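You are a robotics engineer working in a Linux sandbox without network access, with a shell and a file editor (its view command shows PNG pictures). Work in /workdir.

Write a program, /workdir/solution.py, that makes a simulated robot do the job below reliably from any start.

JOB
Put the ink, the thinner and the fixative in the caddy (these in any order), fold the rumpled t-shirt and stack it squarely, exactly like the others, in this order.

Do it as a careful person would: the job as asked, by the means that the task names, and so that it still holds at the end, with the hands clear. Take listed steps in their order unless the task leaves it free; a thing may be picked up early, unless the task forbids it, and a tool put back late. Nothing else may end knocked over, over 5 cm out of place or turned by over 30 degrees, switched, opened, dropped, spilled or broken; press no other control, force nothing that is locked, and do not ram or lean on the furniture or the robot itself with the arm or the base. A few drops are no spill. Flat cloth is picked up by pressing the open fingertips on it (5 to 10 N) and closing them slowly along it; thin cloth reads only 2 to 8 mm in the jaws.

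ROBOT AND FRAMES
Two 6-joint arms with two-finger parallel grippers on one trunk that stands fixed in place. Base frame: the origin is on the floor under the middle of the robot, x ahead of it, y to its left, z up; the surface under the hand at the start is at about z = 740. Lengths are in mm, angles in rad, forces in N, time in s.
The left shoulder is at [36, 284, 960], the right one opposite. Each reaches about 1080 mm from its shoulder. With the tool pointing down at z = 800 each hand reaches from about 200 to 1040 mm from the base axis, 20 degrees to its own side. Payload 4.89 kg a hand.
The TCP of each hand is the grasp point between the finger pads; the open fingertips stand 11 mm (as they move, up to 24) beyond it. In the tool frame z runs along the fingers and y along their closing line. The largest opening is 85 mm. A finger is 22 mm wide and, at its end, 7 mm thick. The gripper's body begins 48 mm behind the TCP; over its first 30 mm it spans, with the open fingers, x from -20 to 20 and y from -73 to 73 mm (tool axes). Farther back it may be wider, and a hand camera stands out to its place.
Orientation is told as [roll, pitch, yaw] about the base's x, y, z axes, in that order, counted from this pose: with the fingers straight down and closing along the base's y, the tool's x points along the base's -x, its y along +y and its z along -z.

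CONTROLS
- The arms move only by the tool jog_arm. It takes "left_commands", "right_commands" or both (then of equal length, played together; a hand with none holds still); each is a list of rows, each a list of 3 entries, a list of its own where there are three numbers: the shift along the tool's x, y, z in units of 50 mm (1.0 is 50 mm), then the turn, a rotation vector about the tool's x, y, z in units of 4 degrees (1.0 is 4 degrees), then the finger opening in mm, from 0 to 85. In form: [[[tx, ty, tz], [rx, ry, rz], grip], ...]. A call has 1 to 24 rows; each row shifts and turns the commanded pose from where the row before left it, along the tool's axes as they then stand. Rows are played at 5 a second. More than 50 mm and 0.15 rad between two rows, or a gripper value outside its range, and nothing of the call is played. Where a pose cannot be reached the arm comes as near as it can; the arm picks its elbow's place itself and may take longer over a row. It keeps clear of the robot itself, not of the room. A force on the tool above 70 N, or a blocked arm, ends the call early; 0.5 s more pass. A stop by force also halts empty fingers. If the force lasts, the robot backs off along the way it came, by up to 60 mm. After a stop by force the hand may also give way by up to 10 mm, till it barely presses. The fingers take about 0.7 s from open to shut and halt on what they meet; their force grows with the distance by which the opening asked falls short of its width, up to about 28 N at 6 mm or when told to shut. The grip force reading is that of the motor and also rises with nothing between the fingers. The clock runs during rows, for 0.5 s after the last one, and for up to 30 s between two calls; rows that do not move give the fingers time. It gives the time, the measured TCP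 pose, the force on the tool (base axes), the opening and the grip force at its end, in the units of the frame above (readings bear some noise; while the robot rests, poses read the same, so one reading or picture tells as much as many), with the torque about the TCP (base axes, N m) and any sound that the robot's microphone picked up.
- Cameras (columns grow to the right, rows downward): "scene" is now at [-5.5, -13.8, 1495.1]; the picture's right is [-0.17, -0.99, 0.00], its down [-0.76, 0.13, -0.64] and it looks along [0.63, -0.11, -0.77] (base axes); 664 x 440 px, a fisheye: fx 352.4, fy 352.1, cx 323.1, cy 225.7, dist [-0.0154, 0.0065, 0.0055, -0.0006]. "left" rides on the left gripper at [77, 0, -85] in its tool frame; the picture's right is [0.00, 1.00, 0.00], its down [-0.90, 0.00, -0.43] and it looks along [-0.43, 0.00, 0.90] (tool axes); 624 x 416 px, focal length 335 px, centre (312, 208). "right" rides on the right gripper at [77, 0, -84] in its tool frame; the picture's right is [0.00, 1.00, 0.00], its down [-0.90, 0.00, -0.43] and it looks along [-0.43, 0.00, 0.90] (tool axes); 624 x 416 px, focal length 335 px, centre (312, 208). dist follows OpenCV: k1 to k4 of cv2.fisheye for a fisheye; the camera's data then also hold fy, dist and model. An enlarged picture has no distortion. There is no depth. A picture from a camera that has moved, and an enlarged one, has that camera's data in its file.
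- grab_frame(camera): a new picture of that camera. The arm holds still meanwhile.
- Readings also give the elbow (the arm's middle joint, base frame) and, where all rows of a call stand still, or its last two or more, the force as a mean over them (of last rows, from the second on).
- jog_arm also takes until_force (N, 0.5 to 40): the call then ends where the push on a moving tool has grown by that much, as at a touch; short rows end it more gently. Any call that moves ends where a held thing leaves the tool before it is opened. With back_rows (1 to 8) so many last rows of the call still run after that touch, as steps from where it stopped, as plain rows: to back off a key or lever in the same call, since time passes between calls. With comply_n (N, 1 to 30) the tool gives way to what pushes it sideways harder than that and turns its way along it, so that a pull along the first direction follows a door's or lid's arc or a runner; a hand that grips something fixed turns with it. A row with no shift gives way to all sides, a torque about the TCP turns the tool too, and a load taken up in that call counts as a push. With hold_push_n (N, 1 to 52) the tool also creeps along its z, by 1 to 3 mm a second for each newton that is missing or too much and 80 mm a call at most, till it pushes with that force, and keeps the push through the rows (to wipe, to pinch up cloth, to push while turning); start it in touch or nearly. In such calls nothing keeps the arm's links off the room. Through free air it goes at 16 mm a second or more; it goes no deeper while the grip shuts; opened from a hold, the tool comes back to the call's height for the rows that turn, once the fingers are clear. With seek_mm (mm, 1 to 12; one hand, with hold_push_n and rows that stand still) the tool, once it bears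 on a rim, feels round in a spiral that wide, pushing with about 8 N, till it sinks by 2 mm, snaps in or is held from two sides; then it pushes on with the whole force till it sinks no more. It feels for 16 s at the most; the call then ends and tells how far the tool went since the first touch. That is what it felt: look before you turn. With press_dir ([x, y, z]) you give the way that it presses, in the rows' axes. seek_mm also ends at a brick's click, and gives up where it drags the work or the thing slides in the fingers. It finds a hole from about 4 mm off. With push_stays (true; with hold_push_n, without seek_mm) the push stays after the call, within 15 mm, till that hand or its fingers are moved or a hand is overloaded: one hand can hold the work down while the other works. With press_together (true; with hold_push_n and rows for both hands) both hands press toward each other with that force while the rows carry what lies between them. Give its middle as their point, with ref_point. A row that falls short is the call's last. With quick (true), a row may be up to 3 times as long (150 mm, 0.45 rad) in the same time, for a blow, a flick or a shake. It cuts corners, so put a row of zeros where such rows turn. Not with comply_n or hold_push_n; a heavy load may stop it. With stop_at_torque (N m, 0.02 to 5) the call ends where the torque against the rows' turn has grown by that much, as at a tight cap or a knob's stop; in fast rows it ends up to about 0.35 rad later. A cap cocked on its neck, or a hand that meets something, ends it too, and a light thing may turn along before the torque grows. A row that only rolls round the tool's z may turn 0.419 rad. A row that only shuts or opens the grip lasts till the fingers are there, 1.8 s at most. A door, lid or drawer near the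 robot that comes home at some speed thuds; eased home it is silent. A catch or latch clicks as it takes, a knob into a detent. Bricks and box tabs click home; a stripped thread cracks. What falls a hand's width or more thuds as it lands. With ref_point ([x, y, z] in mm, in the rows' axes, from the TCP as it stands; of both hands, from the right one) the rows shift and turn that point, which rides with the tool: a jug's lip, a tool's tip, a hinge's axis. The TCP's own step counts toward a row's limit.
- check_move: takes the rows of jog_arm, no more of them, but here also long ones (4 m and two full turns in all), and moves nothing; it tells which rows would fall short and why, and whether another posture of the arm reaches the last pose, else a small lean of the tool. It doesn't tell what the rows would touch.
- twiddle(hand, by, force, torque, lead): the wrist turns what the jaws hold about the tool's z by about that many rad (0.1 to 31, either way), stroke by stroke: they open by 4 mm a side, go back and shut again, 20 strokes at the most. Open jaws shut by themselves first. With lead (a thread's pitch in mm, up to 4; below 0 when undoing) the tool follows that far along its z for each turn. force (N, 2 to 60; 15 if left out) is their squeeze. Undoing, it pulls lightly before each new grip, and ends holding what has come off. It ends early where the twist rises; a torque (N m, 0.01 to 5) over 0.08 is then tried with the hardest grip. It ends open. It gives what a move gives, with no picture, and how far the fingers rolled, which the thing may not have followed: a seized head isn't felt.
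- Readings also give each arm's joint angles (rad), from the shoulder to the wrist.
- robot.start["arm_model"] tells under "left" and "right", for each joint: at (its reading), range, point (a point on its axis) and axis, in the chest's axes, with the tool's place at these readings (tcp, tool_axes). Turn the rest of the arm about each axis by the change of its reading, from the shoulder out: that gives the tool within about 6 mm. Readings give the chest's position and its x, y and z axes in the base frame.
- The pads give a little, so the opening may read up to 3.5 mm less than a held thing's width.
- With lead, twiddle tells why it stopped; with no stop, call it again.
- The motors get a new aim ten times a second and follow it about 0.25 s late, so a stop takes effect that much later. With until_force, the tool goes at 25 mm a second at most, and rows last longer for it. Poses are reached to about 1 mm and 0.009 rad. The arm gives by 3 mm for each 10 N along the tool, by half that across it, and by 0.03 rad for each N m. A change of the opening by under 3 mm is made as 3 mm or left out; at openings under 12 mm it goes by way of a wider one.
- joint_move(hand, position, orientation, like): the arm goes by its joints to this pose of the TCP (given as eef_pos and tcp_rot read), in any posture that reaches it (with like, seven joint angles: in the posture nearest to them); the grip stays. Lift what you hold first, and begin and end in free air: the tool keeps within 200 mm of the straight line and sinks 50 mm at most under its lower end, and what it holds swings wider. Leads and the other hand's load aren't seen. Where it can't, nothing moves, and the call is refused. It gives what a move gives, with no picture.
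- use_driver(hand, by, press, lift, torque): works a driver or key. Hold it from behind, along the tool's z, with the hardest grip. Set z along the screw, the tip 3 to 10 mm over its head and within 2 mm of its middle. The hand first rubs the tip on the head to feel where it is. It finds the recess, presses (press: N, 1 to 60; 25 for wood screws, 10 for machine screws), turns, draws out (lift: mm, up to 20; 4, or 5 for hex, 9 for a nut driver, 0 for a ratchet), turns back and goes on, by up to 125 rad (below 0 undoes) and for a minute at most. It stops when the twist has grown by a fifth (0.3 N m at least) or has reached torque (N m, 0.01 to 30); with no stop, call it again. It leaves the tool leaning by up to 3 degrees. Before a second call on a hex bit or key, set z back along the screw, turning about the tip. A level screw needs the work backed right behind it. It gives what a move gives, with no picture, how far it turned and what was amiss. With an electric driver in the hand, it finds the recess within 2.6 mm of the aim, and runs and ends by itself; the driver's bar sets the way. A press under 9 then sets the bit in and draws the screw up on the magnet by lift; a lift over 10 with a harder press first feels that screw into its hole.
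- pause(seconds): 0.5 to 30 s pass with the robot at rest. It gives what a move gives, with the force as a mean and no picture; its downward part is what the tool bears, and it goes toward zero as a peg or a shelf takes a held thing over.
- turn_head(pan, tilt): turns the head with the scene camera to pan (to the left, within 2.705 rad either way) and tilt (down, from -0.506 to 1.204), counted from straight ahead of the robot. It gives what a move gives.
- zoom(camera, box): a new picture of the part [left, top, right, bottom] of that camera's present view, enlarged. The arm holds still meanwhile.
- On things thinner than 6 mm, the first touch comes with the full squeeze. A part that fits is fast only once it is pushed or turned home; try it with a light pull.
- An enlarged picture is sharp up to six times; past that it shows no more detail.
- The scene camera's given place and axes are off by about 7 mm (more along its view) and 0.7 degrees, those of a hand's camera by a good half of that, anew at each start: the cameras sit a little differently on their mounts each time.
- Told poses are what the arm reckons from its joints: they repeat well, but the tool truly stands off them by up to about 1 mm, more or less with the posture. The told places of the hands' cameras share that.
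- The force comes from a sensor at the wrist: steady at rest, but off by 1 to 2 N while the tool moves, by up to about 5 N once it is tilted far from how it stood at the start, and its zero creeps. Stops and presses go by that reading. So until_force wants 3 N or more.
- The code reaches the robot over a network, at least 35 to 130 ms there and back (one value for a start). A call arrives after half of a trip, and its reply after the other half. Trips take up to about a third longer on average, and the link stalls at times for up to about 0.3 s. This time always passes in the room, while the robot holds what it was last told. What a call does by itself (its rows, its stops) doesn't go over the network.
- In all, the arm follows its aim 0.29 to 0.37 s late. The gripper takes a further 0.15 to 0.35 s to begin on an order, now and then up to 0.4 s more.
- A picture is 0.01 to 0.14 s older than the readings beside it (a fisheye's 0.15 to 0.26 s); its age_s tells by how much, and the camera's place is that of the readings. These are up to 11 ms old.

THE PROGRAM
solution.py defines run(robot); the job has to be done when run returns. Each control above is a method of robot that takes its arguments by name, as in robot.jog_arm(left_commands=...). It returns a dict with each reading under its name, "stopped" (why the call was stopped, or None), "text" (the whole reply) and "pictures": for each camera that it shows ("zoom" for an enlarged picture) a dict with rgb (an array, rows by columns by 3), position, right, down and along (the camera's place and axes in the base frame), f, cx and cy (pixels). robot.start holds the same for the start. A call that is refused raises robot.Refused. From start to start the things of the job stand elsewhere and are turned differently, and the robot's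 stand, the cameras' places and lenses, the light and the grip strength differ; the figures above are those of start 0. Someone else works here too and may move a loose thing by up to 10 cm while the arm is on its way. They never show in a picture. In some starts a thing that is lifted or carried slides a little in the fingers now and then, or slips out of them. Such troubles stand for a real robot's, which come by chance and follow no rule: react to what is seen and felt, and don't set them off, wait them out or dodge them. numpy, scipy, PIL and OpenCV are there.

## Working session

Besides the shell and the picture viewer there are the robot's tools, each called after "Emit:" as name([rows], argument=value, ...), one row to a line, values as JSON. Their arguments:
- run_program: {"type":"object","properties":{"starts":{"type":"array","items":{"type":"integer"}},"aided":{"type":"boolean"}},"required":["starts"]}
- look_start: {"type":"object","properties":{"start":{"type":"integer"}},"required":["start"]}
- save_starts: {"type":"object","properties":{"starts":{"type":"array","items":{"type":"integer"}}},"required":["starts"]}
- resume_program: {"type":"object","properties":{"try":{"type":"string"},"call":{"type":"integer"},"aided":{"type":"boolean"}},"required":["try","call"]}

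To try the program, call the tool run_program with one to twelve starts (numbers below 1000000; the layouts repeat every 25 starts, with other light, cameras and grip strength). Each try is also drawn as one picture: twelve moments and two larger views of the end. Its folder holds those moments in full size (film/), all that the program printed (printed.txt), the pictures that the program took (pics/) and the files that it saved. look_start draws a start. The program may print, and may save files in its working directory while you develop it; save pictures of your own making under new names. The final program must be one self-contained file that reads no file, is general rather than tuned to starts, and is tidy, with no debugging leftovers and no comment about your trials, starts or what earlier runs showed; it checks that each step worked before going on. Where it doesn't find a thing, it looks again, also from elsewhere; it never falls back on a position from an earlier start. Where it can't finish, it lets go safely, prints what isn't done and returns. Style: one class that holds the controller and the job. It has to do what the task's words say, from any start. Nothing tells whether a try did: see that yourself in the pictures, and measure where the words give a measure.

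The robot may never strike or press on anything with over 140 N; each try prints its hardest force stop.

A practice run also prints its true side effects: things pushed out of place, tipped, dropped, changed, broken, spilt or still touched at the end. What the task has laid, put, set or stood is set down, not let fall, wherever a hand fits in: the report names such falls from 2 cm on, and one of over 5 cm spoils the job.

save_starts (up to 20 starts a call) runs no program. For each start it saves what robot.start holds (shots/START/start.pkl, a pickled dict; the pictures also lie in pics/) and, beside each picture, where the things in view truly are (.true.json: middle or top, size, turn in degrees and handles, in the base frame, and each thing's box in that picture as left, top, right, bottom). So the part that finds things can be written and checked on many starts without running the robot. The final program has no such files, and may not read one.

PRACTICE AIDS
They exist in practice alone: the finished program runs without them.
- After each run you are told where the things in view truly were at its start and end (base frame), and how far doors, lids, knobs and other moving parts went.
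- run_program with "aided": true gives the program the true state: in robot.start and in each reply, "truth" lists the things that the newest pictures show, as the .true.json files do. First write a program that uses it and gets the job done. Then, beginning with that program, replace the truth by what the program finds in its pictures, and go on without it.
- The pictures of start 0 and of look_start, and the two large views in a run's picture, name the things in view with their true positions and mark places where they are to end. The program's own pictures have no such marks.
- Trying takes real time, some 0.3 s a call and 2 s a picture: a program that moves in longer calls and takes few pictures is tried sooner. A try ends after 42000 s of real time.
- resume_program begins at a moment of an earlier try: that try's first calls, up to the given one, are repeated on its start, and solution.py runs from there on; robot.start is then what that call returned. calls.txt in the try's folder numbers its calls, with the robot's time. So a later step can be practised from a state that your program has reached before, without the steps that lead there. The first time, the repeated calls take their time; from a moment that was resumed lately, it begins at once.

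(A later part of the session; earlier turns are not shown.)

```bash
cd /workdir && cat src/4_shirt.py | sed -n 420,900p
```

```text
        by_hem = by_hem and length(ends[0] - ends[1]) <= 345
        return place(frame, -210 if by_hem else -150), (frame, ends, by_hem)

    def awkwardness(self, points):
        """How badly a pair of points suits the left and the right hand."""
        leans = [self.lean_needed(hand, point, TABLE) for hand, point in zip(SIDE, points)]
        return sum(leans) + 0.3 * (points[1][1] - points[0][1])

    def far_corners(self, last_lay):
        """Two corners to lift by: the one that hung lowest and the held one farther from it, or the two farthest apart."""
        corners = self.corners()
        if last_lay is not None:
            frame, ends, _ = last_lay
            lowest = corners[local(frame, corners)[0].argmin()]
            held = corners[length(corners - max(ends, key=lambda end: length(end - lowest))).argmin()]
            if length(held - lowest) > 200:
                return [held, lowest]
        return list(max(itertools.combinations(corners, 2), key=lambda pair: length(pair[0] - pair[1])))

    def trailing_corners(self, frame):
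        """The outermost corners toward the back of a frame, the left one first."""
        corners = self.corners()
        along, across = local(frame, corners)
        return [corners[(side * across - 0.5 * along).argmax()] for side in SIDE.values()]

    # ---------------------------------------------------------------- folding and stacking

    def collar_lane(self, frame):
        """How far the collar's middle, between its two tips, lies to the left of a frame that starts at the collar."""
        along, across = local(frame, self.cloth)
        lanes = np.arange(-90, 91, 2.0)
        rim = np.array([along[np.abs(across - lane) < 2].min(initial=along.min() + 45) for lane in lanes])
        tips = np.minimum(rim[:-10] + rim[10:] - 2 * rim[5:-5], 12)
        return lanes[29:-29][ndimage.gaussian_filter1d(tips[:-48] + tips[48:], 1.5).argmax()]

    def demand(self, errors, limit, complaint):
        """Raises if an error passes the limit, which widens as time runs short."""
        if np.abs(errors).max() > limit * np.interp(self.state["clock"] / TIME_LIMIT, (0.55, 0.85), (1, 1.6)):
            raise RuntimeError(complaint)

    def flap(self, frame, side, crease, part):
        """Where to pinch a part of one side, and where to lay it for the side to fold along a crease."""
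        station, closeness, slack, full_reach = part
        along, across = local(frame, self.cloth)
        start = self.grip_point(side * across - closeness * np.abs(along - station), left_of(frame[1]))
        along, across = local(frame, start)
        reach = side * across + np.clip((full_reach - side * across) / 2, 0, 18)
        return start, place(frame, along, side * min(2 * crease + slack - reach, 60))

    def turning(self, frame, flaps, teams, least_height=32):
        """The options for turning flaps over at once, each team of hands taking them in its order.

        A hand that must lean to reach its flap leans along the shirt if that will do, so as to pinch squarely.
        """
        def leant(hand, track):
            leans = (self.pose((0, 0), 0, 0, 0, lean * frame[1]) for lean in range(0, 36, 5))
            return np.array(track) + next((lean for lean in leans if self.slope(hand, track[0] + lean) < LEVEL), 0)

        starts, goals = zip(*flaps)
        plans = [self.arcs(dict(zip(team, starts)), dict(zip(team, goals)), 16, roll, least_height)
                 for roll in ROLLS for team in teams]
        return [{hand: leant(hand, track) for hand, track in tracks.items()}
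                for tracks in self.options(plans, yaw=bearing(frame[1]))]

    def turn_over(self, frame, tracks):
        self.carry(tracks, 30, needs_all=False)
        self.let_go(tracks, 50)
        self.look_at_shirt(place(frame, 220), height=10)

    def turn_singly(self, frame, start, goal, least_height=32):
        self.turn_over(frame, self.grasp(self.turning(frame, [(start, goal)], [[hand] for hand in SIDE], least_height)))

    def fold_side(self, frame, side, crease, other_half):
        """Folds one side in, at once if both hands reach it, else seam first; gives the shirt's frame after that.

        The crease is to be this far from the middle, and at the hem the other edge is other_half from it.
        """
        def found_again(frame):
            collar = place(frame, local(frame, self.cloth)[0].min(), self.collar_lane(frame))
            return collar, unit(place(frame, 400, self.edges(frame, 400)[int(side < 0)] + side * other_half) - collar)

        frame = found_again(frame)
        sleeve, seam, corner = (self.flap(frame, side, crease, part) for part in (SLEEVE, SEAM, CORNER))
        together = [tracks for tracks in self.turning(frame, [sleeve, corner], list(itertools.permutations(SIDE)))
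                    if all(self.slope(hand, track[0]) < LEVEL for hand, track in tracks.items())]
        if together and self.choose(together, (0, -20, 20))[1] > 6:
            self.turn_over(frame, self.grasp(together, (0, -20, 20)))
        else:
            self.turn_singly(frame, *seam, least_height=42)
            start, goal = self.flap(frame, side, crease, SLEEVE)
            (station, _), lanes = local(frame, np.array([sleeve[1], goal]))
            self.turn_singly(frame, start, place(frame, station, side * min(side * lanes)))
        for mends_left in (3, 2, 1, 0):
            frame = found_again(frame)
            along, across = local(frame, self.cloth)
            shoulder, hem = ((side * across)[part].max() for part in (along < 260, along > 330))
            waist = side * self.edges(frame, 300)[int(side > 0)]
            if max(shoulder, hem) <= crease + 36 and hem <= waist + 24:
                return frame
            if mends_left and shoulder > crease + 36:
                self.turn_singly(frame, *self.flap(frame, side, crease, SLEEVE))
            elif mends_left:
                start = self.flap(frame, side, crease, STRAY_CORNER)[0]
                self.turn_singly(frame, start, place(frame, along.max() - 16, side * 40), least_height=50)
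        raise RuntimeError("a side doesn't stay folded")

    def fold_sides(self, frame):
        """Folds the flat shirt to a strip; gives the strip's frame."""
        first = -1 if length(place(frame, 220, -150)) < length(place(frame, 220, 150)) else 1
        frame = self.fold_side(frame, first, FOLDED_HALF_WIDTH, np.ptp(self.edges(frame, 400)) / 2)
        self.demand(np.ptp(self.edges(frame, 400)) - SHIRT[-1, 1] - FOLDED_HALF_WIDTH, 30, "the first side is rolled up")
        excess = first * self.edges(frame, 120)[int(first > 0)] - FOLDED_HALF_WIDTH
        frame = self.fold_side(frame, -first, FOLDED_HALF_WIDTH - np.clip(0.4 * excess, -6, 6), FOLDED_HALF_WIDTH)
        return self.strip_frame(frame)

    def strip_frame(self, frame):
        """The frame of the strip as it was last seen, if it is straight and as wide as the pile."""
        frame = self.centred(frame, 90, 50)
        widths = np.array([np.ptp(self.edges(frame, station)) for station in (90, 150, 220)])
        self.demand(widths - 2 * FOLDED_HALF_WIDTH - 9, 24, "the strip is not as wide as the pile")
        self.demand(local(frame, self.cloth)[1], FOLDED_HALF_WIDTH + 34, "the sides aren't folded straight")
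        lane = self.collar_lane(frame)
        self.demand(lane, 22, "the collar is off the middle")
        return place(frame, 0, lane / 2), frame[1]

    def end_corners(self, frame, inset, margin):
        """Places for the two hands just inside the corners of a strip's far end, as (along, across)."""
        along, across = local(frame, self.cloth)
        lanes = self.edges(frame, along.max() - 40)[::-1] + [-margin, margin]
        return np.array([[along[np.abs(across - lane) < 5].max() - inset, lane] for lane in lanes])

    def hem_options(self, frame, corners):
        """The options for turning a strip's hem over to its collar by these corners."""
        stations, lanes = corners.T
        half_span = min(np.ptp(lanes) / 2, FOLDED_HALF_WIDTH - 20)
        starts, goals = {}, {}
        for (hand, side), station, lane in zip(SIDE.items(), stations, lanes):
            skid = 0.2 * min(self.lean_needed(hand, place(frame, station, lane), TABLE), 35)
            starts[hand] = place(frame, station - skid, lane)
            goals[hand] = place(frame, HEM_GOAL - (station - stations.mean()) / 2, lanes.mean() + side * half_span)
        plans = [self.arcs(starts, goals, 29, roll) for roll in ROLLS]
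        options = self.options(plans, (22, 30))
        return options if self.choose(options)[1] >= 8 else self.options(plans, (14,))

    def easing_shift(self, frame):
        """The shift of a strip's collar, the rest trailing after it, that brings its hem into easy reach."""
        def hardship(shift):
            axis = unit(place(frame, 280) - place(frame, COLLAR_GRIP) - shift)
            moved = place(frame, COLLAR_GRIP) + shift - COLLAR_GRIP * axis, axis
            tracks, room = self.choose(self.hem_options(moved, corners))
            lean = max(length(self.fit(hand, track[0])[3:5]) for hand, track in tracks.items())
            overhang = -self.room_at(place(moved, *np.array(local(frame, self.outline))[..., None])).min()
            effort = 3 * shift.any() + 0.03 * length(shift) + 0.03 * abs(shift @ left_of(frame[1]))
            return max(lean - 29, 0) + max(20 - room, 0) + 0.5 * max(overhang + 14, 0) + effort

        corners, shifts = self.end_corners(frame, HEM_INSET, 20), [np.zeros(2)]
        if hardship(shifts[0]) > 4:
            shifts += [-distance * way(bearing(frame[1]) + turn)
                       for distance in (45, 80, 115) for turn in (0, -18, 18, -36, 36)]
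        return min(shifts, key=hardship)

    def draw_closer(self, frame, shift):
        """Drags a strip under fingertips pressed on its collar; gives its new frame."""
        grip = place(frame, COLLAR_GRIP)
        plans = [[{hand: np.append(point, TABLE)} for point in (grip, grip + shift)] for hand in SIDE]
        (hand, (start, _)), = self.best_tracks(self.options(plans, yaw=bearing(frame[1]))).items()
        self.travel({hand: self.altered(self.backed(self.fit(hand, start)), opening=36)})
        self.move({hand: [self.altered(start, z, 36) for z in (TABLE + 30, TABLE + 1)]})
        self.fingers([hand], 36, rows=4, hold_push_n=6)
        self.move({hand: [self.where(hand) + self.pose(shift, 0, 0, 0)]}, 15, hold_push_n=6)
        self.look_at_shirt(place(frame, 220) + shift, height=10)
        return self.strip_frame(frame)

    def fold_hem(self, frame):
        """Folds the hem up to the collar; gives the packet's frame."""
        for _ in range(2):
            shift = self.easing_shift(frame)
            if not shift.any():
                break
            frame = self.draw_closer(frame, shift)
        tracks = self.grasp(self.hem_options(frame, self.end_corners(frame, HEM_INSET, 20)), (0,), press=True)
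        self.carry(tracks, 30, needs_all=False)
        self.let_go(SIDE, 50)
        self.look_at_shirt(place(frame, 115), NARROW, height=16)
        along = local(frame, self.cloth)[0]
        axis = unit(place(frame, along.max() - 35, self.edges(frame, along.max() - 35).mean()) - frame[0])
        frame = frame[0] + along.min() * axis, axis
        self.demand(np.ptp(along) - FOLDED_LENGTH - 5, 23, "the packet is not as long as the pile")
        self.demand(local(frame, self.cloth)[1], FOLDED_HALF_WIDTH + 31, "the hem isn't folded straight")
        return frame

    def stack(self, frame):
        """Lifts the packet by its fold and lays it, face up, on the pile."""
        stations, lanes = self.end_corners(frame, FOLD_INSET, 24).T
        end, aside, span = stations.mean() + FOLD_INSET, lanes.mean(), np.ptp(lanes)
        self.measure_pile()
        before = self.overview()[0]
        pile, top, hang = self.pile[0], TABLE + 40, end - 25
        centre = place(frame, stations.mean(), aside)
        angle, pile_angle = bearing(frame[1]) + 90, bearing(pile[1]) + 90
        last = 20 + FOLD_INSET - end / 2
        raised = [*centre - 0.8 * hang * frame[1], top + hang + 20, angle]
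        waypoints = [self.abreast(centre - back * frame[1], TABLE + height, angle, span)
                     for back, height in ((0, 0), (15, 50))]
        waypoints += self.swing([*centre, TABLE, angle], raised, span)
        waypoints += self.swing(raised, [*place(pile, last + hang + 40, aside), top + hang + 50, pile_angle], span)
        lowering = [self.abreast(place(pile, last + short, aside), top + height, pile_angle, span)
                    for short, height in ((hang + 30, hang), (25, 45), (0, 28))]
        tracks = self.grasp(self.options([waypoints + lowering], (18, 26)), (0,), 50, press=True, least_width=3.5)
        self.carry({hand: track[:-3] for hand, track in tracks.items()})
        self.lay_squarely({hand: track[-4:] for hand, track in tracks.items()}, (place(pile, last, aside), pile[1]), before)
        self.brush_off(pile[1], 44)

    def lay_squarely(self, tracks, end, before):
        """Lowers the hanging packet onto the pile, then draws it on or lays it anew till its collar is over the one below.

        The tracks lead from where it hangs to the frame at their end; the picture shows the pile without it.
        """
        goal, steps = end, (1, 2, 3)
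        for _ in range(3):
            turn = wrap(bearing(goal[1]) - bearing(end[1]))
            self.carry({hand: [self.pose(place(goal, *local(end, pose[:2])), pose[2], pose[5] + turn, 0, pose[3:5])
                               for pose in (track[step] for step in steps)] for hand, track in tracks.items()}, 30)
            beyond, beside = np.clip(self.landing(before), -35, 35)
            if abs(beside) > 13:
                goal, steps = shifted(goal, -beyond, -0.3 * beside, -0.5 * np.degrees(beside / 175)), (2, 1, 0, 1, 2, 3)
            elif abs(beyond) > 9:
                goal, steps = shifted(goal, -beyond, 0, 0), (3,) if beyond > 0 else (2, 1, 0, 1, 2, 3)
            else:
                return

    def landing(self, before):
        """The held packet's offset on the pile; if the hands hide its print, they lean apart for a second look."""
        offset = self.collar_offset(before, self.picture("scene"))
        if offset is None:
            now = {hand: self.where(hand) for hand in SIDE}
            lean = self.pose((0, 0), 0, 0, 0, 22 * left_of(self.pile[0][1]))
            self.carry({hand: [now[hand] - side * lean] for hand, side in SIDE.items()})
            offset = self.collar_offset(before, self.picture("scene"))
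            self.carry({hand: [now[hand]] for hand in SIDE})
        return offset or (0, 0)

    def stack_fault(self):
        """How far the stack's edges, its size, its turn or its print's middle are off those of the pile before."""
        frame, half, motif = self.pile
        now = self.find_pile(self.survey(frame[0], 450, NARROW), TABLE + 58)
        if now is None:
            return np.inf
        (centre, axis), growth = now[0], now[1] - half
        overhang = np.abs(local(frame, centre)) + growth
        print_offset = np.abs(local((motif + 4 * frame[1], frame[1]), now[2]))
        return max(*overhang, *2 * growth - 4, 150 * length(axis - frame[1]), *print_offset)

    def take_off_pile(self):
        frame = self.pile[0]
        self.cloth_centre = frame[0]
        self.move_clear(place(frame, 50), TABLE + 52, bearing(frame[1]))

    def fold_and_stack(self):
        self.measure_pile()
        on_pile = False
        for _ in range(4):
            try:
                if on_pile:
                    self.check_time(needed=350)
                    on_pile = False
                    self.take_off_pile()
                self.stack(self.fold_hem(self.fold_sides(self.flatten())))
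                on_pile = True
                if self.stack_fault() < STACK_TOLERANCE:
                    return
            except self.setbacks as setback:
                self.recover(setback)
        raise RuntimeError("it doesn't come out square")

    # ---------------------------------------------------------------- the whole job

    def check_time(self, needed):
        if self.state["clock"] + needed > TIME_LIMIT:
            raise TimeoutError("out of time")

    def recover(self, setback):
        """Gets the hands free after a setback, setting down what they hold; tells whether they had lifted it."""
        print(f"Setback at {self.state['clock']:.0f} s: {setback}.")
        shut = [hand for hand in SIDE if self.opening[hand] == 0]
        holding = [hand for hand in shut if self.holds(hand)]
        bottle = [hand for hand in holding if self.width(hand) > 20]
        high = [hand for hand in holding if self.where(hand)[2] > TABLE + 70
                or self.off_box(self.boxes["pile"], self.where(hand)[:2]) < 0]
        moved = any(self.where(hand)[2] > TABLE + 40 for hand in shut)
        try:
            if bottle:
                self.move({bottle[0]: [self.altered(self.where(bottle[0]), z=BOTTLE_GRIP)]}, until_force=4)
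            elif high:
                self.trail(high[0])
        except self.setbacks as second:
            print(f"It can't be set down properly: {second}.")
        shut = [hand for hand in shut if self.opening[hand] == 0]
        if shut:
            self.let_go(shut, 44)
        return moved

    def run(self):
        bottles = self.stow_bottles, "the bottles are not all in the caddy"
        for step, undone in (bottles, (self.fold_and_stack, "the t-shirt is not neatly folded and stacked"), bottles):
            try:
                step()
            except (TimeoutError, *self.setbacks) as reason:
                print(f"Not done: {undone} ({reason}).")
        try:
            self.travel(REST)
        except self.setbacks as reason:
            print(f"The arms are not back at rest ({reason}).")


def run(robot):
    Job(robot).run()
```

```bash
cd /workdir && cat src/1_motion.py
```

```text
"""Puts three bottles in a caddy, then folds a rumpled t-shirt and stacks it on the pile of folded ones.

Lengths are in mm, angles in degrees.
A pose is [x, y, z, lean x, lean y, yaw, opening]: where the shut fingertips are, which way and how far the fingers
lean off the vertical, and their turn. A track is a list of poses; tracks of the two hands are played in step.
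A frame is (origin, axis) on the table; a point in it is (along the axis, to the left of it).
A box is (frame, half sizes, height of its top).
"""
import itertools

import cv2
import numpy as np
from scipy import ndimage, optimize
from scipy.spatial import cKDTree
from scipy.spatial.transform import Rotation

TABLE, TABLE_DEPTH, HOVER = 740.0, 797.0, 870.0
SIDE = {"left": 1, "right": -1}
BASE = {hand: np.array([60.0, 420.0 * side]) for hand, side in SIDE.items()}
REST = {"left": np.array([430.0, 560, 1080, 0, 0, -60, 36]), "right": np.array([430.0, -450, 1080, 0, 0, 60, 36])}
DOWN = np.diag([-1.0, 1.0, -1.0])
UP = np.array([0.0, 0.0, 1.0])
FINGERTIP = 24.0

CELL = 2.0
GRID = np.stack(np.meshgrid(np.arange(100, 1400, CELL), np.arange(-750, 950, CELL), indexing="ij"), -1)
BOTTLE_HUES = {"ink": (315, 368), "thinner": (36, 66), "fixative": (216, 250)}
CADDY_HUES = (180, 213)
SKY_HUES, SEA_HUES = (285, 440), (192, 255)
BLOWN_OUT = 248
PANS = (-0.05, -0.4, 0.35)
NARROW, WIDE = (-150, 0), (-300, -110, 80)
BOTTLE_GRIP = TABLE + 36
TIME_LIMIT = 1250.0
STACK_TOLERANCE = 25.0
# How far the fingers roll with a flap, how steep their closing line may be, and how far they brush a cloth's end.
ROLLS, LEVEL, BRUSH = (35, 18, 0), 0.09, 40

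# Half of the flat shirt, from the collar to the hem, and the size that it is folded to.
SHIRT = np.array([(0, 55), (30, 100), (60, 145), (112, 230), (185, 195), (230, 156), (445, 156)], float)
FOLDED_LENGTH, FOLDED_HALF_WIDTH = 217.0, 88.0
# How far inside its ends the strip and the packet are pinched, and how far from the collar the hem's pinch is laid.
HEM_INSET, FOLD_INSET, HEM_GOAL = 12.0, 22.0, 46.0
# How far behind the collar's tips the fingers press to drag the strip.
COLLAR_GRIP = 36.0
# Parts of a side to fold it by: how far from the collar, how closely to keep to that, the cloth that the crease takes,
# and how far from the middle the part lies unless it is bunched.
SLEEVE, SEAM, CORNER, STRAY_CORNER = (125, 0.35, 17, 220), (385, 2.0, 14, 0), (500, 1.0, 16, 0), (500, 0.3, 0, 0)


def way(angle):
    return np.stack([np.cos(np.radians(angle)), np.sin(np.radians(angle))], -1)


def bearing(vector):
    return np.degrees(np.arctan2(vector[..., 1], vector[..., 0]))


def length(vector):
    return np.linalg.norm(vector, axis=-1)


def unit(vector):
    return vector / max(length(vector), 1e-9)


def left_of(vector):
    return np.stack([-vector[..., 1], vector[..., 0]], -1)


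def wrap(angle, period=360):
    return (angle + period / 2) % period - period / 2


def place(frame, along, across=0.0):
    return frame[0] + along * frame[1] + across * left_of(frame[1])


def shifted(frame, along, across, turn):
    return place(frame, along, across), way(bearing(frame[1]) + turn)


def local(frame, points):
    return (points - frame[0]) @ frame[1], (points - frame[0]) @ left_of(frame[1])


class Job:
    """The two-arm controller and the job. A step that fails raises RuntimeError and is taken up again by its caller."""

    def __init__(self, robot):
        self.robot = robot
        self.state = robot.start
        self.setbacks = (RuntimeError, ValueError, robot.Refused)
        self.opening = {hand: 85.0 for hand in SIDE}
        self.boxes = {}
        self.table = self.pile = None
        self.cloth = self.outline = self.cloth_tree = self.cloth_centre = None
        self.face_up = False

    # ---------------------------------------------------------------- the arms

    @staticmethod
    def pose(point, z, yaw, opening, lean=(0.0, 0.0)):
        return np.array([point[0], point[1], z, lean[0], lean[1], yaw, opening], float)

    @staticmethod
    def altered(pose, z=None, opening=None):
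        return np.array([*pose[:2], pose[2] if z is None else z, *pose[3:6], pose[6] if opening is None else opening])

    @staticmethod
    def axes(pose):
        """The tool's axes, as columns."""
        lean = cv2.Rodrigues(np.radians([pose[4], -pose[3], 0.0]))[0]
        return lean @ cv2.Rodrigues(np.radians([0.0, 0.0, pose[5]]))[0] @ DOWN

    def backed(self, pose):
        """The pose drawn back along its fingers, to above all things on the table."""
        fingers = self.axes(pose)[:, 2]
        return pose + np.append(fingers * max(HOVER - pose[2], 0) / fingers[2], np.zeros(4))

    def where(self, hand):
        """The measured pose, with its yaw counted the way the wrist is wound."""
        axes = Rotation.from_euler("xyz", self.state[hand + "_tcp_rot"]).as_matrix() @ DOWN
        tip = np.array(self.state[hand + "_eef_pos"]) + FINGERTIP * axes[:, 2]
        lean = unit(axes[:2, 2]) * np.degrees(np.arccos(min(-axes[2, 2], 1.0)))
        turn = self.axes(self.pose(tip, 0, 0, 0, lean)).T @ axes
        joints = np.degrees(self.state[hand + "_joint angles"])
        wound = SIDE[hand] * (joints[6] - joints[0])
        return self.pose(tip, tip[2], wound + wrap(-bearing(turn[:2, 0]) - wound), self.opening[hand], lean)

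    def posture(self, hand, pose):
        """The tool's axes, the arm's forward direction, shoulder to forearm's end, and the wrist's roll."""
        axes = self.axes(pose)
        wrist = pose[:3] - (242 + FINGERTIP) * axes[:, 2] - [*BASE[hand], 960]
        heading = bearing(wrist) + SIDE[hand] * np.degrees(np.arcsin(134 / max(length(wrist[:2]), 140)))
        ahead = np.append(way(heading), 0)
        (x, y, z), (ax, ay, _) = axes[:, 2], ahead
        link = unit(np.array([-z * ax, -z * ay, x * ax + y * ay]))
        forearm_end = wrist - 100 * link
        roll = bearing(-(link @ axes))
        roll += 360 * np.round((pose[5] - heading - roll) / 360)
        return axes, ahead, np.array([forearm_end @ ahead, forearm_end[2]]), roll

    def strain(self, hand, pose):
        """How far a pose is beyond the arm's reach or, below zero, too near its shoulder."""
        forward, up = self.posture(hand, pose)[2]
        span = np.hypot(max(forward, 0), up)
        return span - np.clip(span, 160, 803)

    def fit(self, hand, pose):
        """The pose with the extra lean that the arm needs to reach it, and a yaw that the wrist can give."""
        sign = np.sign(self.strain(hand, pose))
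        if sign:
            lean = self.pose((0, 0), 0, 0, 0, sign * way(bearing(pose[:2] - BASE[hand]) + 8 * SIDE[hand]))
            low, high = 0.0, 66.0
            for _ in range(8):
                middle = (low + high) / 2
                strain = sign * self.strain(hand, pose + middle * lean)
                more = strain > 0 and (sign < 0 or self.strain(hand, pose + (middle + 1) * lean) < strain)
                low, high = (middle, high) if more else (low, middle)
            pose = pose + high * lean
        roll = self.posture(hand, pose)[3]
        return pose - self.pose((0, 0), 0, roll - np.clip(roll, -168, 168), 0)

    def body(self, hand, pose):
        """Balls (x, y, z, radius) that cover the arm; the first thirty are the upper arm, the last ten the fingers."""
        axes, ahead, reach, _ = self.posture(hand, pose)
        x, y, z = axes.T
        span = np.clip(length(reach), 40, 816)
        raised = bearing(reach) + np.degrees(np.arccos((425 ** 2 + span ** 2 - 392 ** 2) / (850 * span)))
        shoulder = np.append(BASE[hand], 960)
        elbow, forearm_end = (shoulder + a * ahead + b * UP for a, b in (425 * way(raised), reach))
        inward = -SIDE[hand] * np.append(left_of(ahead), 0)
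        tcp = pose[:3] - FINGERTIP * z
        wrist = tcp - 242 * z
        links = [(shoulder + 136 * inward, shoulder + 136 * inward + 0.1 * (elbow - shoulder), 86),
                 (shoulder + 138 * inward, elbow + 138 * inward, 62),
                 (elbow + 80 * inward, elbow + 155 * inward - 0.1 * (elbow - shoulder), 96),
                 (elbow, forearm_end, 62), (forearm_end, forearm_end + 144 * inward, 50),
                 (forearm_end + 134 * inward, wrist, 48),
                 (wrist - 20 * z, tcp - 100 * z, 45), (tcp - 65 * z + 40 * y, tcp - 65 * z - 40 * y, 24),
                 (tcp - 95 * z + 60 * x, tcp - 95 * z + 85 * x, 25), (tcp - 110 * z - 30 * x, tcp - 110 * z - 50 * x, 22),
                 (tcp - 50 * z, tcp + 14 * z, 16)]
        ends = np.array([[[*a, radius], [*b, radius]] for a, b, radius in links])
        share = np.linspace(0, 1, 10)[:, None]
        return (ends[:, :1] * (1 - share) + ends[:, 1:] * share).reshape(-1, 4)

    @staticmethod
    def gap(first, second):
        return (length(first[:, None, :3] - second[:, :3]) - first[:, None, 3] - second[:, 3]).min()

    @staticmethod
    def off_box(box, points):
        """Level distance from a box; below zero inside it."""
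        along, across = np.abs(local(box[0], points)) - np.reshape(box[1], (2,) + (1,) * (np.ndim(points) - 1))
        return np.hypot(np.maximum(along, 0), np.maximum(across, 0)) + np.minimum(np.maximum(along, across), 0)

    def wall_room(self, body):
        """How far an arm keeps off the wall behind the table."""
        return TABLE_DEPTH - (local(self.table, body[:, :2])[0] + body[:, 3]).max() if self.table else np.inf

    def headroom(self, body):
        """How far an arm, its fingers aside, keeps off the wall, the table and the things on it."""
        balls = body[:-10]
        room = balls[:, 2] - TABLE
        for box in self.boxes.values():
            room = np.minimum(room, np.hypot(np.maximum(self.off_box(box, balls[:, :2]), 0),
                                             np.maximum(balls[:, 2] - box[2], 0)))
        return min((room - balls[:, 3]).min(), self.wall_room(body))

    def clearance(self, poses):
        """How far the arms keep off each other and off the wall."""
        bodies = [self.body(hand, poses[hand]) for hand in SIDE]
        return min(self.gap(*bodies), *map(self.wall_room, bodies))

    def row(self, start, goal):
        before, after = self.axes(start), self.axes(goal)
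        shift = goal[:3] - start[:3] - FINGERTIP * (after - before)[:, 2]
        return shift @ before, cv2.Rodrigues(before.T @ after)[0].ravel()

    def leg(self, hand, start, goal, count):
        """Poses that the arm can reach, in even steps from where it is to a goal."""
        poses = np.array([self.fit(hand, pose) for pose in np.linspace(start, goal, count + 1)])
        return poses + np.linspace(start - poses[0], np.zeros(7), count + 1)

    def move(self, tracks, step=45.0, **options):
        """Leads the hands through their tracks; tells whether they got there."""
        now = {hand: self.where(hand) for hand in SIDE}
        rows, aims = {hand: [] for hand in tracks}, []
        least_gap = min(self.clearance(now) - 5, 0)
        for goals in zip(*tracks.values()):
            goals = {hand: self.fit(hand, goal) for hand, goal in zip(tracks, goals)}
            count, excess = 0, np.inf
            while excess > 1:
                count = max(count + 1, int(np.ceil(count * min(excess, 60))))
                if count > 150:
                    raise RuntimeError("no smooth way for the arm")
                legs = {hand: self.leg(hand, now[hand], goal, count) for hand, goal in goals.items()}
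                steps = {hand: [self.row(a, b) for a, b in zip(leg, leg[1:])] for hand, leg in legs.items()}
                excess = max(max(length(shift) / step, length(turn) / 0.14)
                             for leg in steps.values() for shift, turn in leg)
            for index in range(count, 0, -2):
                if self.clearance({**now, **{hand: leg[index] for hand, leg in legs.items()}}) < least_gap:
                    raise RuntimeError("an arm would meet the other or the wall")
            aims += list(zip(*legs.values()))[1:]
            for hand, goal in goals.items():
                rows[hand] += [[(shift / 50).tolist(), (np.degrees(turn) / 4).tolist(), float(goal[6])]
                               for shift, turn in steps[hand]]
                now[hand] = legs[hand][-1]
        for first in range(0, len(aims), 24):
            self.play({hand: rows[hand][first:first + 24] for hand in rows}, **options)
            misses = [length(self.where(hand)[:3] - aim[:3]) for hand, aim in zip(rows, aims[:first + 24][-1])]
            if self.state["stopped"] or max(misses) > 20:
                return False
        return True

    def play(self, rows, **options):
        self.state = self.robot.jog_arm(**{hand + "_commands": rows[hand] for hand in rows}, **options)
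        self.opening.update({hand: rows[hand][-1][2] for hand in rows})

    def fingers(self, hands, opening, rows=1, **options):
        self.play({hand: [[[0, 0, 0], [0, 0, 0], float(opening)]] * rows for hand in hands}, **options)

    def width(self, hand):
        return self.state[hand + "_gripper_width"]

    def travel(self, goals):
        """Takes hands through the air to their goals, and the others to rest, by a route that keeps the arms apart."""
        now = {hand: self.where(hand) for hand in SIDE}
        low = {hand: [self.backed(pose)] for hand, pose in now.items() if pose[2] < HOVER - 15}
        if low:
            self.move(low)
            now = {hand: self.where(hand) for hand in SIDE}
        rest = {hand: self.altered(REST[hand], opening=self.opening[hand]) for hand in SIDE}
        goals = {hand: self.fit(hand, goal) for hand, goal in goals.items()}
        end = {**rest, **goals}

        def least_gap(route):
            return min(self.clearance({hand: self.fit(hand, a[hand] + share * (b[hand] - a[hand])) for hand in SIDE})
                       for a, b in zip([now] + route, route) for share in np.linspace(0.1, 1, 8))

        routes = [[end]] + [[{**now, hand: end[hand]}, end] for hand in SIDE]
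        routes += [[{**now, first: rest[first]}, {**end, first: rest[first]}, end] for first in SIDE] + [[rest, end]]
        enough = min(40, self.clearance(end) - 5, self.clearance(now) - 5)
        route = next((route for route in routes if least_gap(route) >= enough), None) or max(routes, key=least_gap)
        if not self.move({hand: [stage[hand] for stage in route] for hand in SIDE}):
            raise RuntimeError("an arm was stopped on its way")

    def choose(self, options, twists=(0,)):
        """Of several sets of tracks, each with the cameras on either side, the best one, and the room that it leaves."""
        best, best_score, best_room = None, -np.inf, None
        for tracks in options:
            choices = []
            for hand, track in tracks.items():
                unturned = self.posture(hand, self.fit(hand, self.pose(track[0], track[0][2], 0, 0, track[0][3:5])))[3]
                roll = wrap(track[0][5] + unturned, 180)
                turns = np.array([roll, roll - np.copysign(180, roll)]) - unturned - track[0][5]
                choices.append([self.rated(hand, track, turn, twist) for turn in turns for twist in twists])
            for chosen in itertools.product(*choices):
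                room = min(choice["room"] for choice in chosen)
                cost = sum(choice["cost"] for choice in chosen)
                if len(chosen) == 2 and min(room, 30) - cost > best_score:
                    room = min(room, *map(self.gap, chosen[0]["bodies"], chosen[1]["bodies"]))
                score = min(room, 30) + 5 * min(room - 8, 0) - cost
                if score > best_score:
                    best, best_score, best_room = dict(zip(tracks, (choice["track"] for choice in chosen))), score, room
            if best_score > 22:
                break
        return best, best_room

    def best_tracks(self, options, twists=(0,)):
        tracks, room = self.choose(options, twists)
        if room < 3:
            raise RuntimeError("no room for the hands")
        return tracks

    def slope(self, hand, pose):
        """How steep the fingers' closing line is once the arm has leant to reach a pose."""
        return abs(self.axes(self.fit(hand, pose))[2, 1])

    def rated(self, hand, track, turn, twist):
        """A track twisted so that both fingertips meet the table at its start, with its room and its drawbacks.

        Cloth that is turned over ends as its mirror image, so a slant pinch is twisted the other way by the end.
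        """
        for twist in twist + np.array(sorted(range(-90, 91, 5), key=abs)):
            slope = self.slope(hand, track[0] + self.pose((0, 0), 0, turn + twist, 0))
            if slope < LEVEL:
                break
        turned = np.array(track)
        turned[:, 5] += turn + np.linspace(twist, -twist if abs(twist) <= 60 else twist, len(track))
        fitted = np.array([self.fit(hand, pose) for pose in turned])
        bodies = [self.body(hand, pose) for pose in (self.backed(fitted[0]), *fitted, self.backed(fitted[-1]))]
        unwound, lean = np.abs(fitted[:, 5] - turned[:, 5]), length(fitted[0, 3:5])
        cost = unwound[0] + 0.3 * unwound.max() + 0.01 * abs(turned[0, 5] - REST[hand][5]) + 0.15 * (abs(twist) + lean)
        room = min(*map(self.headroom, bodies), 5 * (62 - length(fitted[:, 3:5]).max()), 400 * (0.25 - slope),
                   60 - 15 * max(self.strain(hand, pose) for pose in fitted))
        return {"track": list(turned), "bodies": bodies, "room": room, "cost": cost}

    def lean_needed(self, hand, points, z):
        """The lean with which a hand reaches these points at a height; large where it can't."""
        ranges = np.arange(600, 1101, 25.0)
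        leans = [length(self.fit("left", self.pose(BASE["left"] + [r, 0], z, 0, 0))[3:5]) for r in ranges]
        distance = length(points - BASE[hand])
        return np.interp(distance, ranges, leans) + np.maximum(distance - 1050, 0) + np.maximum(280 - distance, 0)
```

```bash
cd /workdir && cat src/2_vision.py
```

```text
    # ---------------------------------------------------------------- seeing

    @staticmethod
    def project(picture, points):
        """Columns and rows at which points show in a picture, and their depth."""
        rays = np.asarray(points, np.float32) - np.float32(picture["position"])
        x, y, depth = (rays @ np.float32(picture[axis]) for axis in ("right", "down", "along"))
        if picture.get("model") == "fisheye":
            off_axis = np.maximum(np.hypot(x, y), 1e-3)
            angle = np.arctan2(off_axis, depth)
            scale = angle * np.polyval([*picture["dist"][::-1], 1], angle ** 2) / off_axis
        else:
            scale = 1 / np.maximum(depth, 1)
        columns = picture["cx"] + picture["f"] * x * scale
        rows = picture["cy"] + picture.get("fy", picture["f"]) * y * scale
        return np.float32(columns), np.float32(rows), depth

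    def picture(self, camera):
        """A new picture, white-balanced, with a mask of where no arm or held thing is in the way."""
        picture = dict(self.robot.grab_frame(camera=camera)["pictures"][camera])
        free = np.ones(picture["rgb"].shape[:2], np.uint8)
        if camera in SIDE:
            free[185 if self.opening[camera] == 0 else 232:] = 0
        for hand in SIDE.keys() - {camera}:
            balls = self.body(hand, self.where(hand))[30:]
            for column, row, depth, radius in zip(*self.project(picture, balls[:, :3]), balls[:, 3]):
                if depth > 100:
                    cv2.circle(free, (int(column), int(row)), int(picture["f"] * (radius + 12) / depth), 0, -1)
        rgb = np.float32(picture["rgb"])
        samples = rgb[free > 0][::5] + 1
        cast = np.median(samples / samples.mean(1, keepdims=True), axis=0)
        picture["rgb"] = np.minimum(rgb * cast.max() / cast, 255)
        picture["free"] = free
        return picture

    def top_view(self, pictures, z, without=()):
        """The plane at height z on GRID: in each cell the darkest sight of it, which sheds glare and parallax."""
        view, seen = np.zeros(GRID.shape[:2] + (3,), np.float32), np.zeros(GRID.shape[:2], bool)
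        for picture in pictures:
            free = picture["free"].copy()
            for frame, (half_length, half_width), top in (self.boxes[name] for name in without):
                corners = [[*place(frame, a * (half_length + 8), b * (half_width + 8)), height]
                           for a in (-1, 1) for b in (-1, 1) for height in (TABLE, top)]
                columns, rows, depth = self.project(picture, corners)
                if depth.min() > 20:
                    cv2.fillConvexPoly(free, cv2.convexHull(np.int32(np.stack([columns, rows], 1))), 0)
            columns, rows, _ = self.project(picture, np.dstack([GRID, np.full(seen.shape, z)]))
            rgb = cv2.remap(picture["rgb"], columns, rows, cv2.INTER_LINEAR, borderMode=cv2.BORDER_REPLICATE)
            shown = cv2.remap(free, columns, rows, cv2.INTER_NEAREST) > 0
            taken = shown & (~seen | (rgb.max(2) < view.max(2)))
            view[taken] = rgb[taken]
            seen |= shown
        return view, seen

    def overview(self, pan=-0.05):
        """A picture from the head, with the arms drawn back."""
        self.travel({})
        self.state = self.robot.turn_head(pan=pan, tilt=0.9)
        return [self.picture("scene")]

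    def survey(self, centre, height, offsets, hand=None):
        """Pictures from a hand's camera at a height over the table, at offsets across the arm's direction."""
        hand = hand or min(SIDE, key=lambda hand: length(centre - BASE[hand]))
        outward = unit(centre - BASE[hand])
        across = -SIDE[hand] * left_of(outward)
        centre = BASE[hand] + outward * np.clip(length(centre - BASE[hand]), 330, 940)
        opening = 60 if self.opening[hand] else 0
        pictures = []
        for offset in offsets:
            pose = self.pose(centre + across * (offset + 77), TABLE + height - 109, bearing(across), opening)
            pose[:2] -= max(50 - self.wall_room(self.body(hand, self.fit(hand, pose))), 0) * self.table[1]
            self.travel({hand: pose})
            pictures.append(self.picture(hand))
        return pictures

    @staticmethod
    def coloured(view, hues, saturation=0.55):
        hue, purity, value = cv2.split(cv2.cvtColor(cv2.GaussianBlur(view, (0, 0), 0.7), cv2.COLOR_RGB2HSV))
        return ((hue - hues[0]) % 360 <= hues[1] - hues[0]) & (purity > saturation) & (purity * value > 18)

    @staticmethod
    def patches(mask, least_area, join=0):
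        """The mask's connected parts, largest first; parts closer than join count as one."""
        size = int(join / CELL) + 1
        labels, count = ndimage.label(cv2.dilate(np.uint8(mask), np.ones((size, size))))
        areas = np.bincount(labels[mask], minlength=count + 1) * CELL ** 2
        return [mask & (labels == label) for label in np.argsort(-areas) if areas[label] >= least_area]

    @staticmethod
    def rectangle(points):
        """Centre and long axis, and half sizes, of the smallest rectangle around the points."""
        centre, sizes, angle = cv2.minAreaRect(np.float32(points))
        return (np.array(centre), way(angle + 90 * (sizes[1] > sizes[0]))), np.sort(sizes)[::-1] / 2

    @staticmethod
    def morph(mask, operation, size):
        disc = cv2.getStructuringElement(cv2.MORPH_ELLIPSE, (int(size / CELL) | 1,) * 2)
        return cv2.morphologyEx(np.uint8(mask), operation, disc) > 0

    def white(self, view, seen):
        """Where white cloth shows in one picture: what is parted from the smooth table by an edge, and is lighter."""
        def filled(image, known):
            return image[tuple(ndimage.distance_transform_edt(~known, return_distances=False, return_indices=True))]

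        value = np.log(cv2.GaussianBlur(filled(view.max(2), seen), (0, 0), 0.7) + 8)
        soft = cv2.GaussianBlur(value, (0, 0), 0.9)
        smooth = cv2.morphologyEx(soft - cv2.GaussianBlur(soft, (0, 0), 3), cv2.MORPH_GRADIENT, np.ones((5, 5))) < 0.06
        parts = self.patches(self.morph(seen & smooth, cv2.MORPH_OPEN, 10), 3000)
        if not parts:
            return seen
        blown_out = np.log(BLOWN_OUT + 8)
        table_level = min(np.percentile(soft[seen & smooth], 15) + 0.15, blown_out - 0.05)
        parts = [part & (soft < blown_out) if np.percentile(soft[part], 10) < table_level else part for part in parts]
        contrasts = []
        for part in parts:
            ring = seen & self.morph(part, cv2.MORPH_DILATE, 50) & ~self.morph(part, cv2.MORPH_DILATE, 24)
            contrasts.append(np.percentile((soft - filled(soft, part))[ring], [25, 75]) if ring.any() else (0, 0))
        darker, lighter = np.transpose(contrasts)
        bare = np.any(np.array(parts)[(lighter >= min(0.25, lighter.max())) | (darker > -0.08)], axis=0)
        lift = value - cv2.GaussianBlur(filled(soft, bare), (0, 0), 6)
        seeds = np.int32(bare)
        seeds[~self.morph(bare, cv2.MORPH_DILATE, 18) & (lift > 0.1) & ~self.coloured(view, (0, 360), 0.2)] = 2
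        grey = np.uint8(np.clip((value - 3) * 98, 0, 255))
        mask = self.morph(seen & (cv2.watershed(cv2.merge([grey] * 3), seeds) != 1), cv2.MORPH_OPEN, 12)
        return ndimage.binary_fill_holes(self.morph(mask, cv2.MORPH_CLOSE, 16))

    def find_print(self, view, seen):
        """The frame of a shirt's print, a sunset over a sea: its axis points to the collar."""
        sky, sea = (seen & self.coloured(view, hues, 0.12) for hues in (SKY_HUES, SEA_HUES))
        both = np.minimum(*(cv2.blur(np.float32(part), (55, 55)) for part in (sky / 2, sea))) * (55 * CELL) ** 2
        if both.max() < 1500:
            return None
        near = length(GRID - GRID[both > 0.9 * both.max()].mean(0)) < 85
        sky, sea = (GRID[self.patches(part & near, 0, join=6)[0]] for part in (sky, sea))
        return np.vstack([sky, sea]).mean(0), unit(sky.mean(0) - sea.mean(0))

    def find_pile(self, pictures, z):
        """The pile's frame (its axis points to the collar), its half sizes and the middle of its print."""
        view, seen = self.top_view(pictures, z)
        motif = self.find_print(view, seen)
        if motif is None:
            return None
        value, distance = cv2.GaussianBlur(view.max(2), (0, 0), 0.8), length(GRID - motif[0])
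        cloth, around = (np.median(value[seen & (distance > a) & (distance < b)]) for a, b in ((60, 85), (150, 220)))
        white = seen & (distance < 260) & ((value > 0.4 * cloth + 0.6 * around) | (distance < 70))
        white = cv2.morphologyEx(np.uint8(ndimage.binary_fill_holes(white)), cv2.MORPH_OPEN, np.ones((5, 5))) > 0
        points = next((GRID[part] for part in self.patches(white, 20000) if part[distance < 10].any()), None)
        if points is None:
            return None
        axis = self.rectangle(points)[0][1]
        axis = way(bearing(motif[1]) + wrap(bearing(axis) - bearing(motif[1]), 90))
        low, high = np.percentile(local((motif[0], axis), points), [0.5, 99.5], axis=1)
        return (place((motif[0], axis), *(low + high) / 2), axis), (high - low) / 2, motif[0]

    def collar_offset(self, before, now):
        """How far the collar of a shirt on the pile lies beyond and to the left of the collar under it.

        The prints of both are matched in two pictures from the head. None if the hands hide most of the upper one.
        """
        def tints(view):
            return view / (view.sum(-1, keepdims=True) + 40)

        def misfit(move):
            along, across = local(shifted(pile, *move), points)
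            rows, columns = np.float32((place(pile, along[:, None], across[:, None]) - GRID[0, 0]) / CELL).T
            return length(cv2.remap(under, columns[None], rows[None], cv2.INTER_LINEAR) - upper).mean()

        pile = self.pile[0]
        under = tints(self.top_view([before], TABLE + 41)[0])
        view = self.top_view([dict(now, free=np.ones_like(now["free"]))], TABLE + 78)[0]
        shown = self.coloured(view, (215, 425), 0.28) & (view.max(2) > 70) & (self.off_box(self.boxes["pile"], GRID) < 0)
        shown = self.patches(shown, 0, join=8)[0]
        points, upper = GRID[shown], tints(view[shown])
        if len(points) * CELL ** 2 < 3300:
            return None
        match = optimize.minimize(misfit, (8, 0, 0), method="Powell")
        along, across, turn = match.x
        return (along - 8, across + 100 * np.sin(np.radians(turn))) if match.fun < 0.08 else None

    @staticmethod
    def profile(image, frame, stations, lanes):
        """An image on GRID, read at stations along a frame (rows) and lanes across it (columns)."""
        points = place(frame, stations[:, None, None], lanes[:, None])
        return ndimage.map_coordinates(image, np.moveaxis((points - GRID[0, 0]) / CELL, -1, 0), order=1)

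    def find_table(self, pictures):
        """The table's frame, from the corner beside the pile where two wood-coloured edges meet, toward the wall."""
        view, seen = self.top_view(pictures, TABLE)
        warmth = (view[..., 0] - view[..., 2]) / (view.max(2) + 10) * seen
        (centre, axis), half, _ = self.boxes["pile"]

        def edge(inward, turns, inset, lanes):
            stations = np.arange(-inset - 170, -inset + 15, CELL)
            frames = [(centre, way(bearing(inward) + turn)) for turn in turns]
            lines = np.array([self.profile(warmth, frame, stations, lanes).mean(1) for frame in frames])
            lines -= ndimage.median_filter(lines, (1, 15))
            turn, station = np.unravel_index(lines.argmax(), lines.shape)
            return frames[turn][1], stations[station]

        back, front = edge(axis, np.arange(-20, 20.1, 0.5), half[0], np.arange(-50, 500, 5.0))
        leftward, right = edge(left_of(back), np.arange(-3, 3.1, 0.25), half[1], np.arange(-600, 100, 5.0))
        self.table = centre + front * back + right * leftward, -left_of(leftward)

    def on_table(self):
        along, across = local(self.table, GRID)
        return (along > 6) & (along < TABLE_DEPTH - 20) & (across > 8) & (across < 1150)

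    def find_caddy(self, pictures):
        """The boxes of the caddy and of the row of bottles that it is to hold, or None."""
        view, seen = self.top_view(pictures, TABLE + 30)
        blue = self.morph(seen & self.on_table() & self.coloured(view, CADDY_HUES, 0.38), cv2.MORPH_OPEN, 4)
        for part in self.patches(blue, 1200, join=40):
            frame, half = self.rectangle(GRID[part])
            if 62 < half[0] < 110 and 25 < half[1] < 70:
                return {"caddy": (frame, np.array([81.0, 39.0]), TABLE + 40),
                        "bottles": (frame, np.array([74.0, 22.0]), TABLE + 80)}
        return None

    def find_bottles(self, pictures, stowed=False):
        """For each bottle outside the caddy, or in it: its frame (toward the cap, if it lies) and its half length."""
        view, seen = self.top_view(pictures, TABLE + 38)
        free = seen & self.on_table() & (self.off_box(self.boxes["pile"], GRID) > -25)
        glaring = (cv2.blur(view.max(2), (3, 3)) > 225) & (self.off_box(self.boxes["caddy"], GRID) > 10)
        found = {}
        for name, hues in BOTTLE_HUES.items():
            tinted = self.coloured(view, hues, 0.36) | glaring & self.coloured(view, (hues[0] - 14, hues[1]), 0.24)
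            specks, _ = ndimage.label(free & tinted, np.ones((3, 3)))
            sizes = np.bincount(specks.ravel()) * CELL ** 2
            vivid, shapes = self.coloured(view, hues, 0.5), []
            for part in self.patches((specks > 0) & (sizes[specks] > 40), 100, join=24):
                (centre, axis), half = self.rectangle(GRID[part])
                inside = self.off_box(self.boxes["caddy"], centre) < -4
                if 7 < half[1] < 26 and half[0] < 50 and vivid[part].sum() > 3 and inside == stowed:
                    shapes.append(((centre, axis if (GRID[part].mean(0) - centre) @ axis > 0 else -axis), half[0]))
            if shapes:
                found[name] = min(shapes, key=lambda shape: length(shape[0][0] - self.boxes["caddy"][0][0]))
        return found

    def find_cloth(self, pictures, z):
        """Takes the largest white thing beside the pile for the shirt; tells whether all of it was in sight."""
        votes, sights = np.zeros((2,) + GRID.shape[:2], int)
        for picture in pictures:
            view, seen = self.top_view([picture], z, without=self.boxes)
            seen &= self.on_table()
            if seen.any():
                window = ndimage.find_objects(np.uint8(seen))[0]
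                votes[window] += seen[window] & self.white(view[window], seen[window])
                sights += seen
        parts = self.patches(self.morph(ndimage.binary_fill_holes(2 * votes > sights), cv2.MORPH_OPEN, 8), 5000)
        if not parts:
            self.cloth_centre = None
            return False
        self.take_cloth(parts[0])
        view, seen = self.top_view(pictures, z)
        inside = self.morph(parts[0], cv2.MORPH_ERODE, 10)
        self.face_up = (inside & self.coloured(view, SEA_HUES, 0.27)).sum() * CELL ** 2 > 600
        return (self.morph(parts[0], cv2.MORPH_DILATE, 10) & ~seen).sum() < 20

    def take_cloth(self, mask):
        contour = max(cv2.findContours(np.uint8(mask), cv2.RETR_EXTERNAL, cv2.CHAIN_APPROX_NONE)[0], key=len)[:, 0]
        self.outline = GRID[contour[:, 1], contour[:, 0]]
        self.cloth = GRID[mask]
        self.cloth_tree = cKDTree(self.cloth)
        self.cloth_centre = self.cloth.mean(0)

    def on_cloth(self, points):
        return self.cloth_tree.query(points, distance_upper_bound=CELL)[0] < CELL
```

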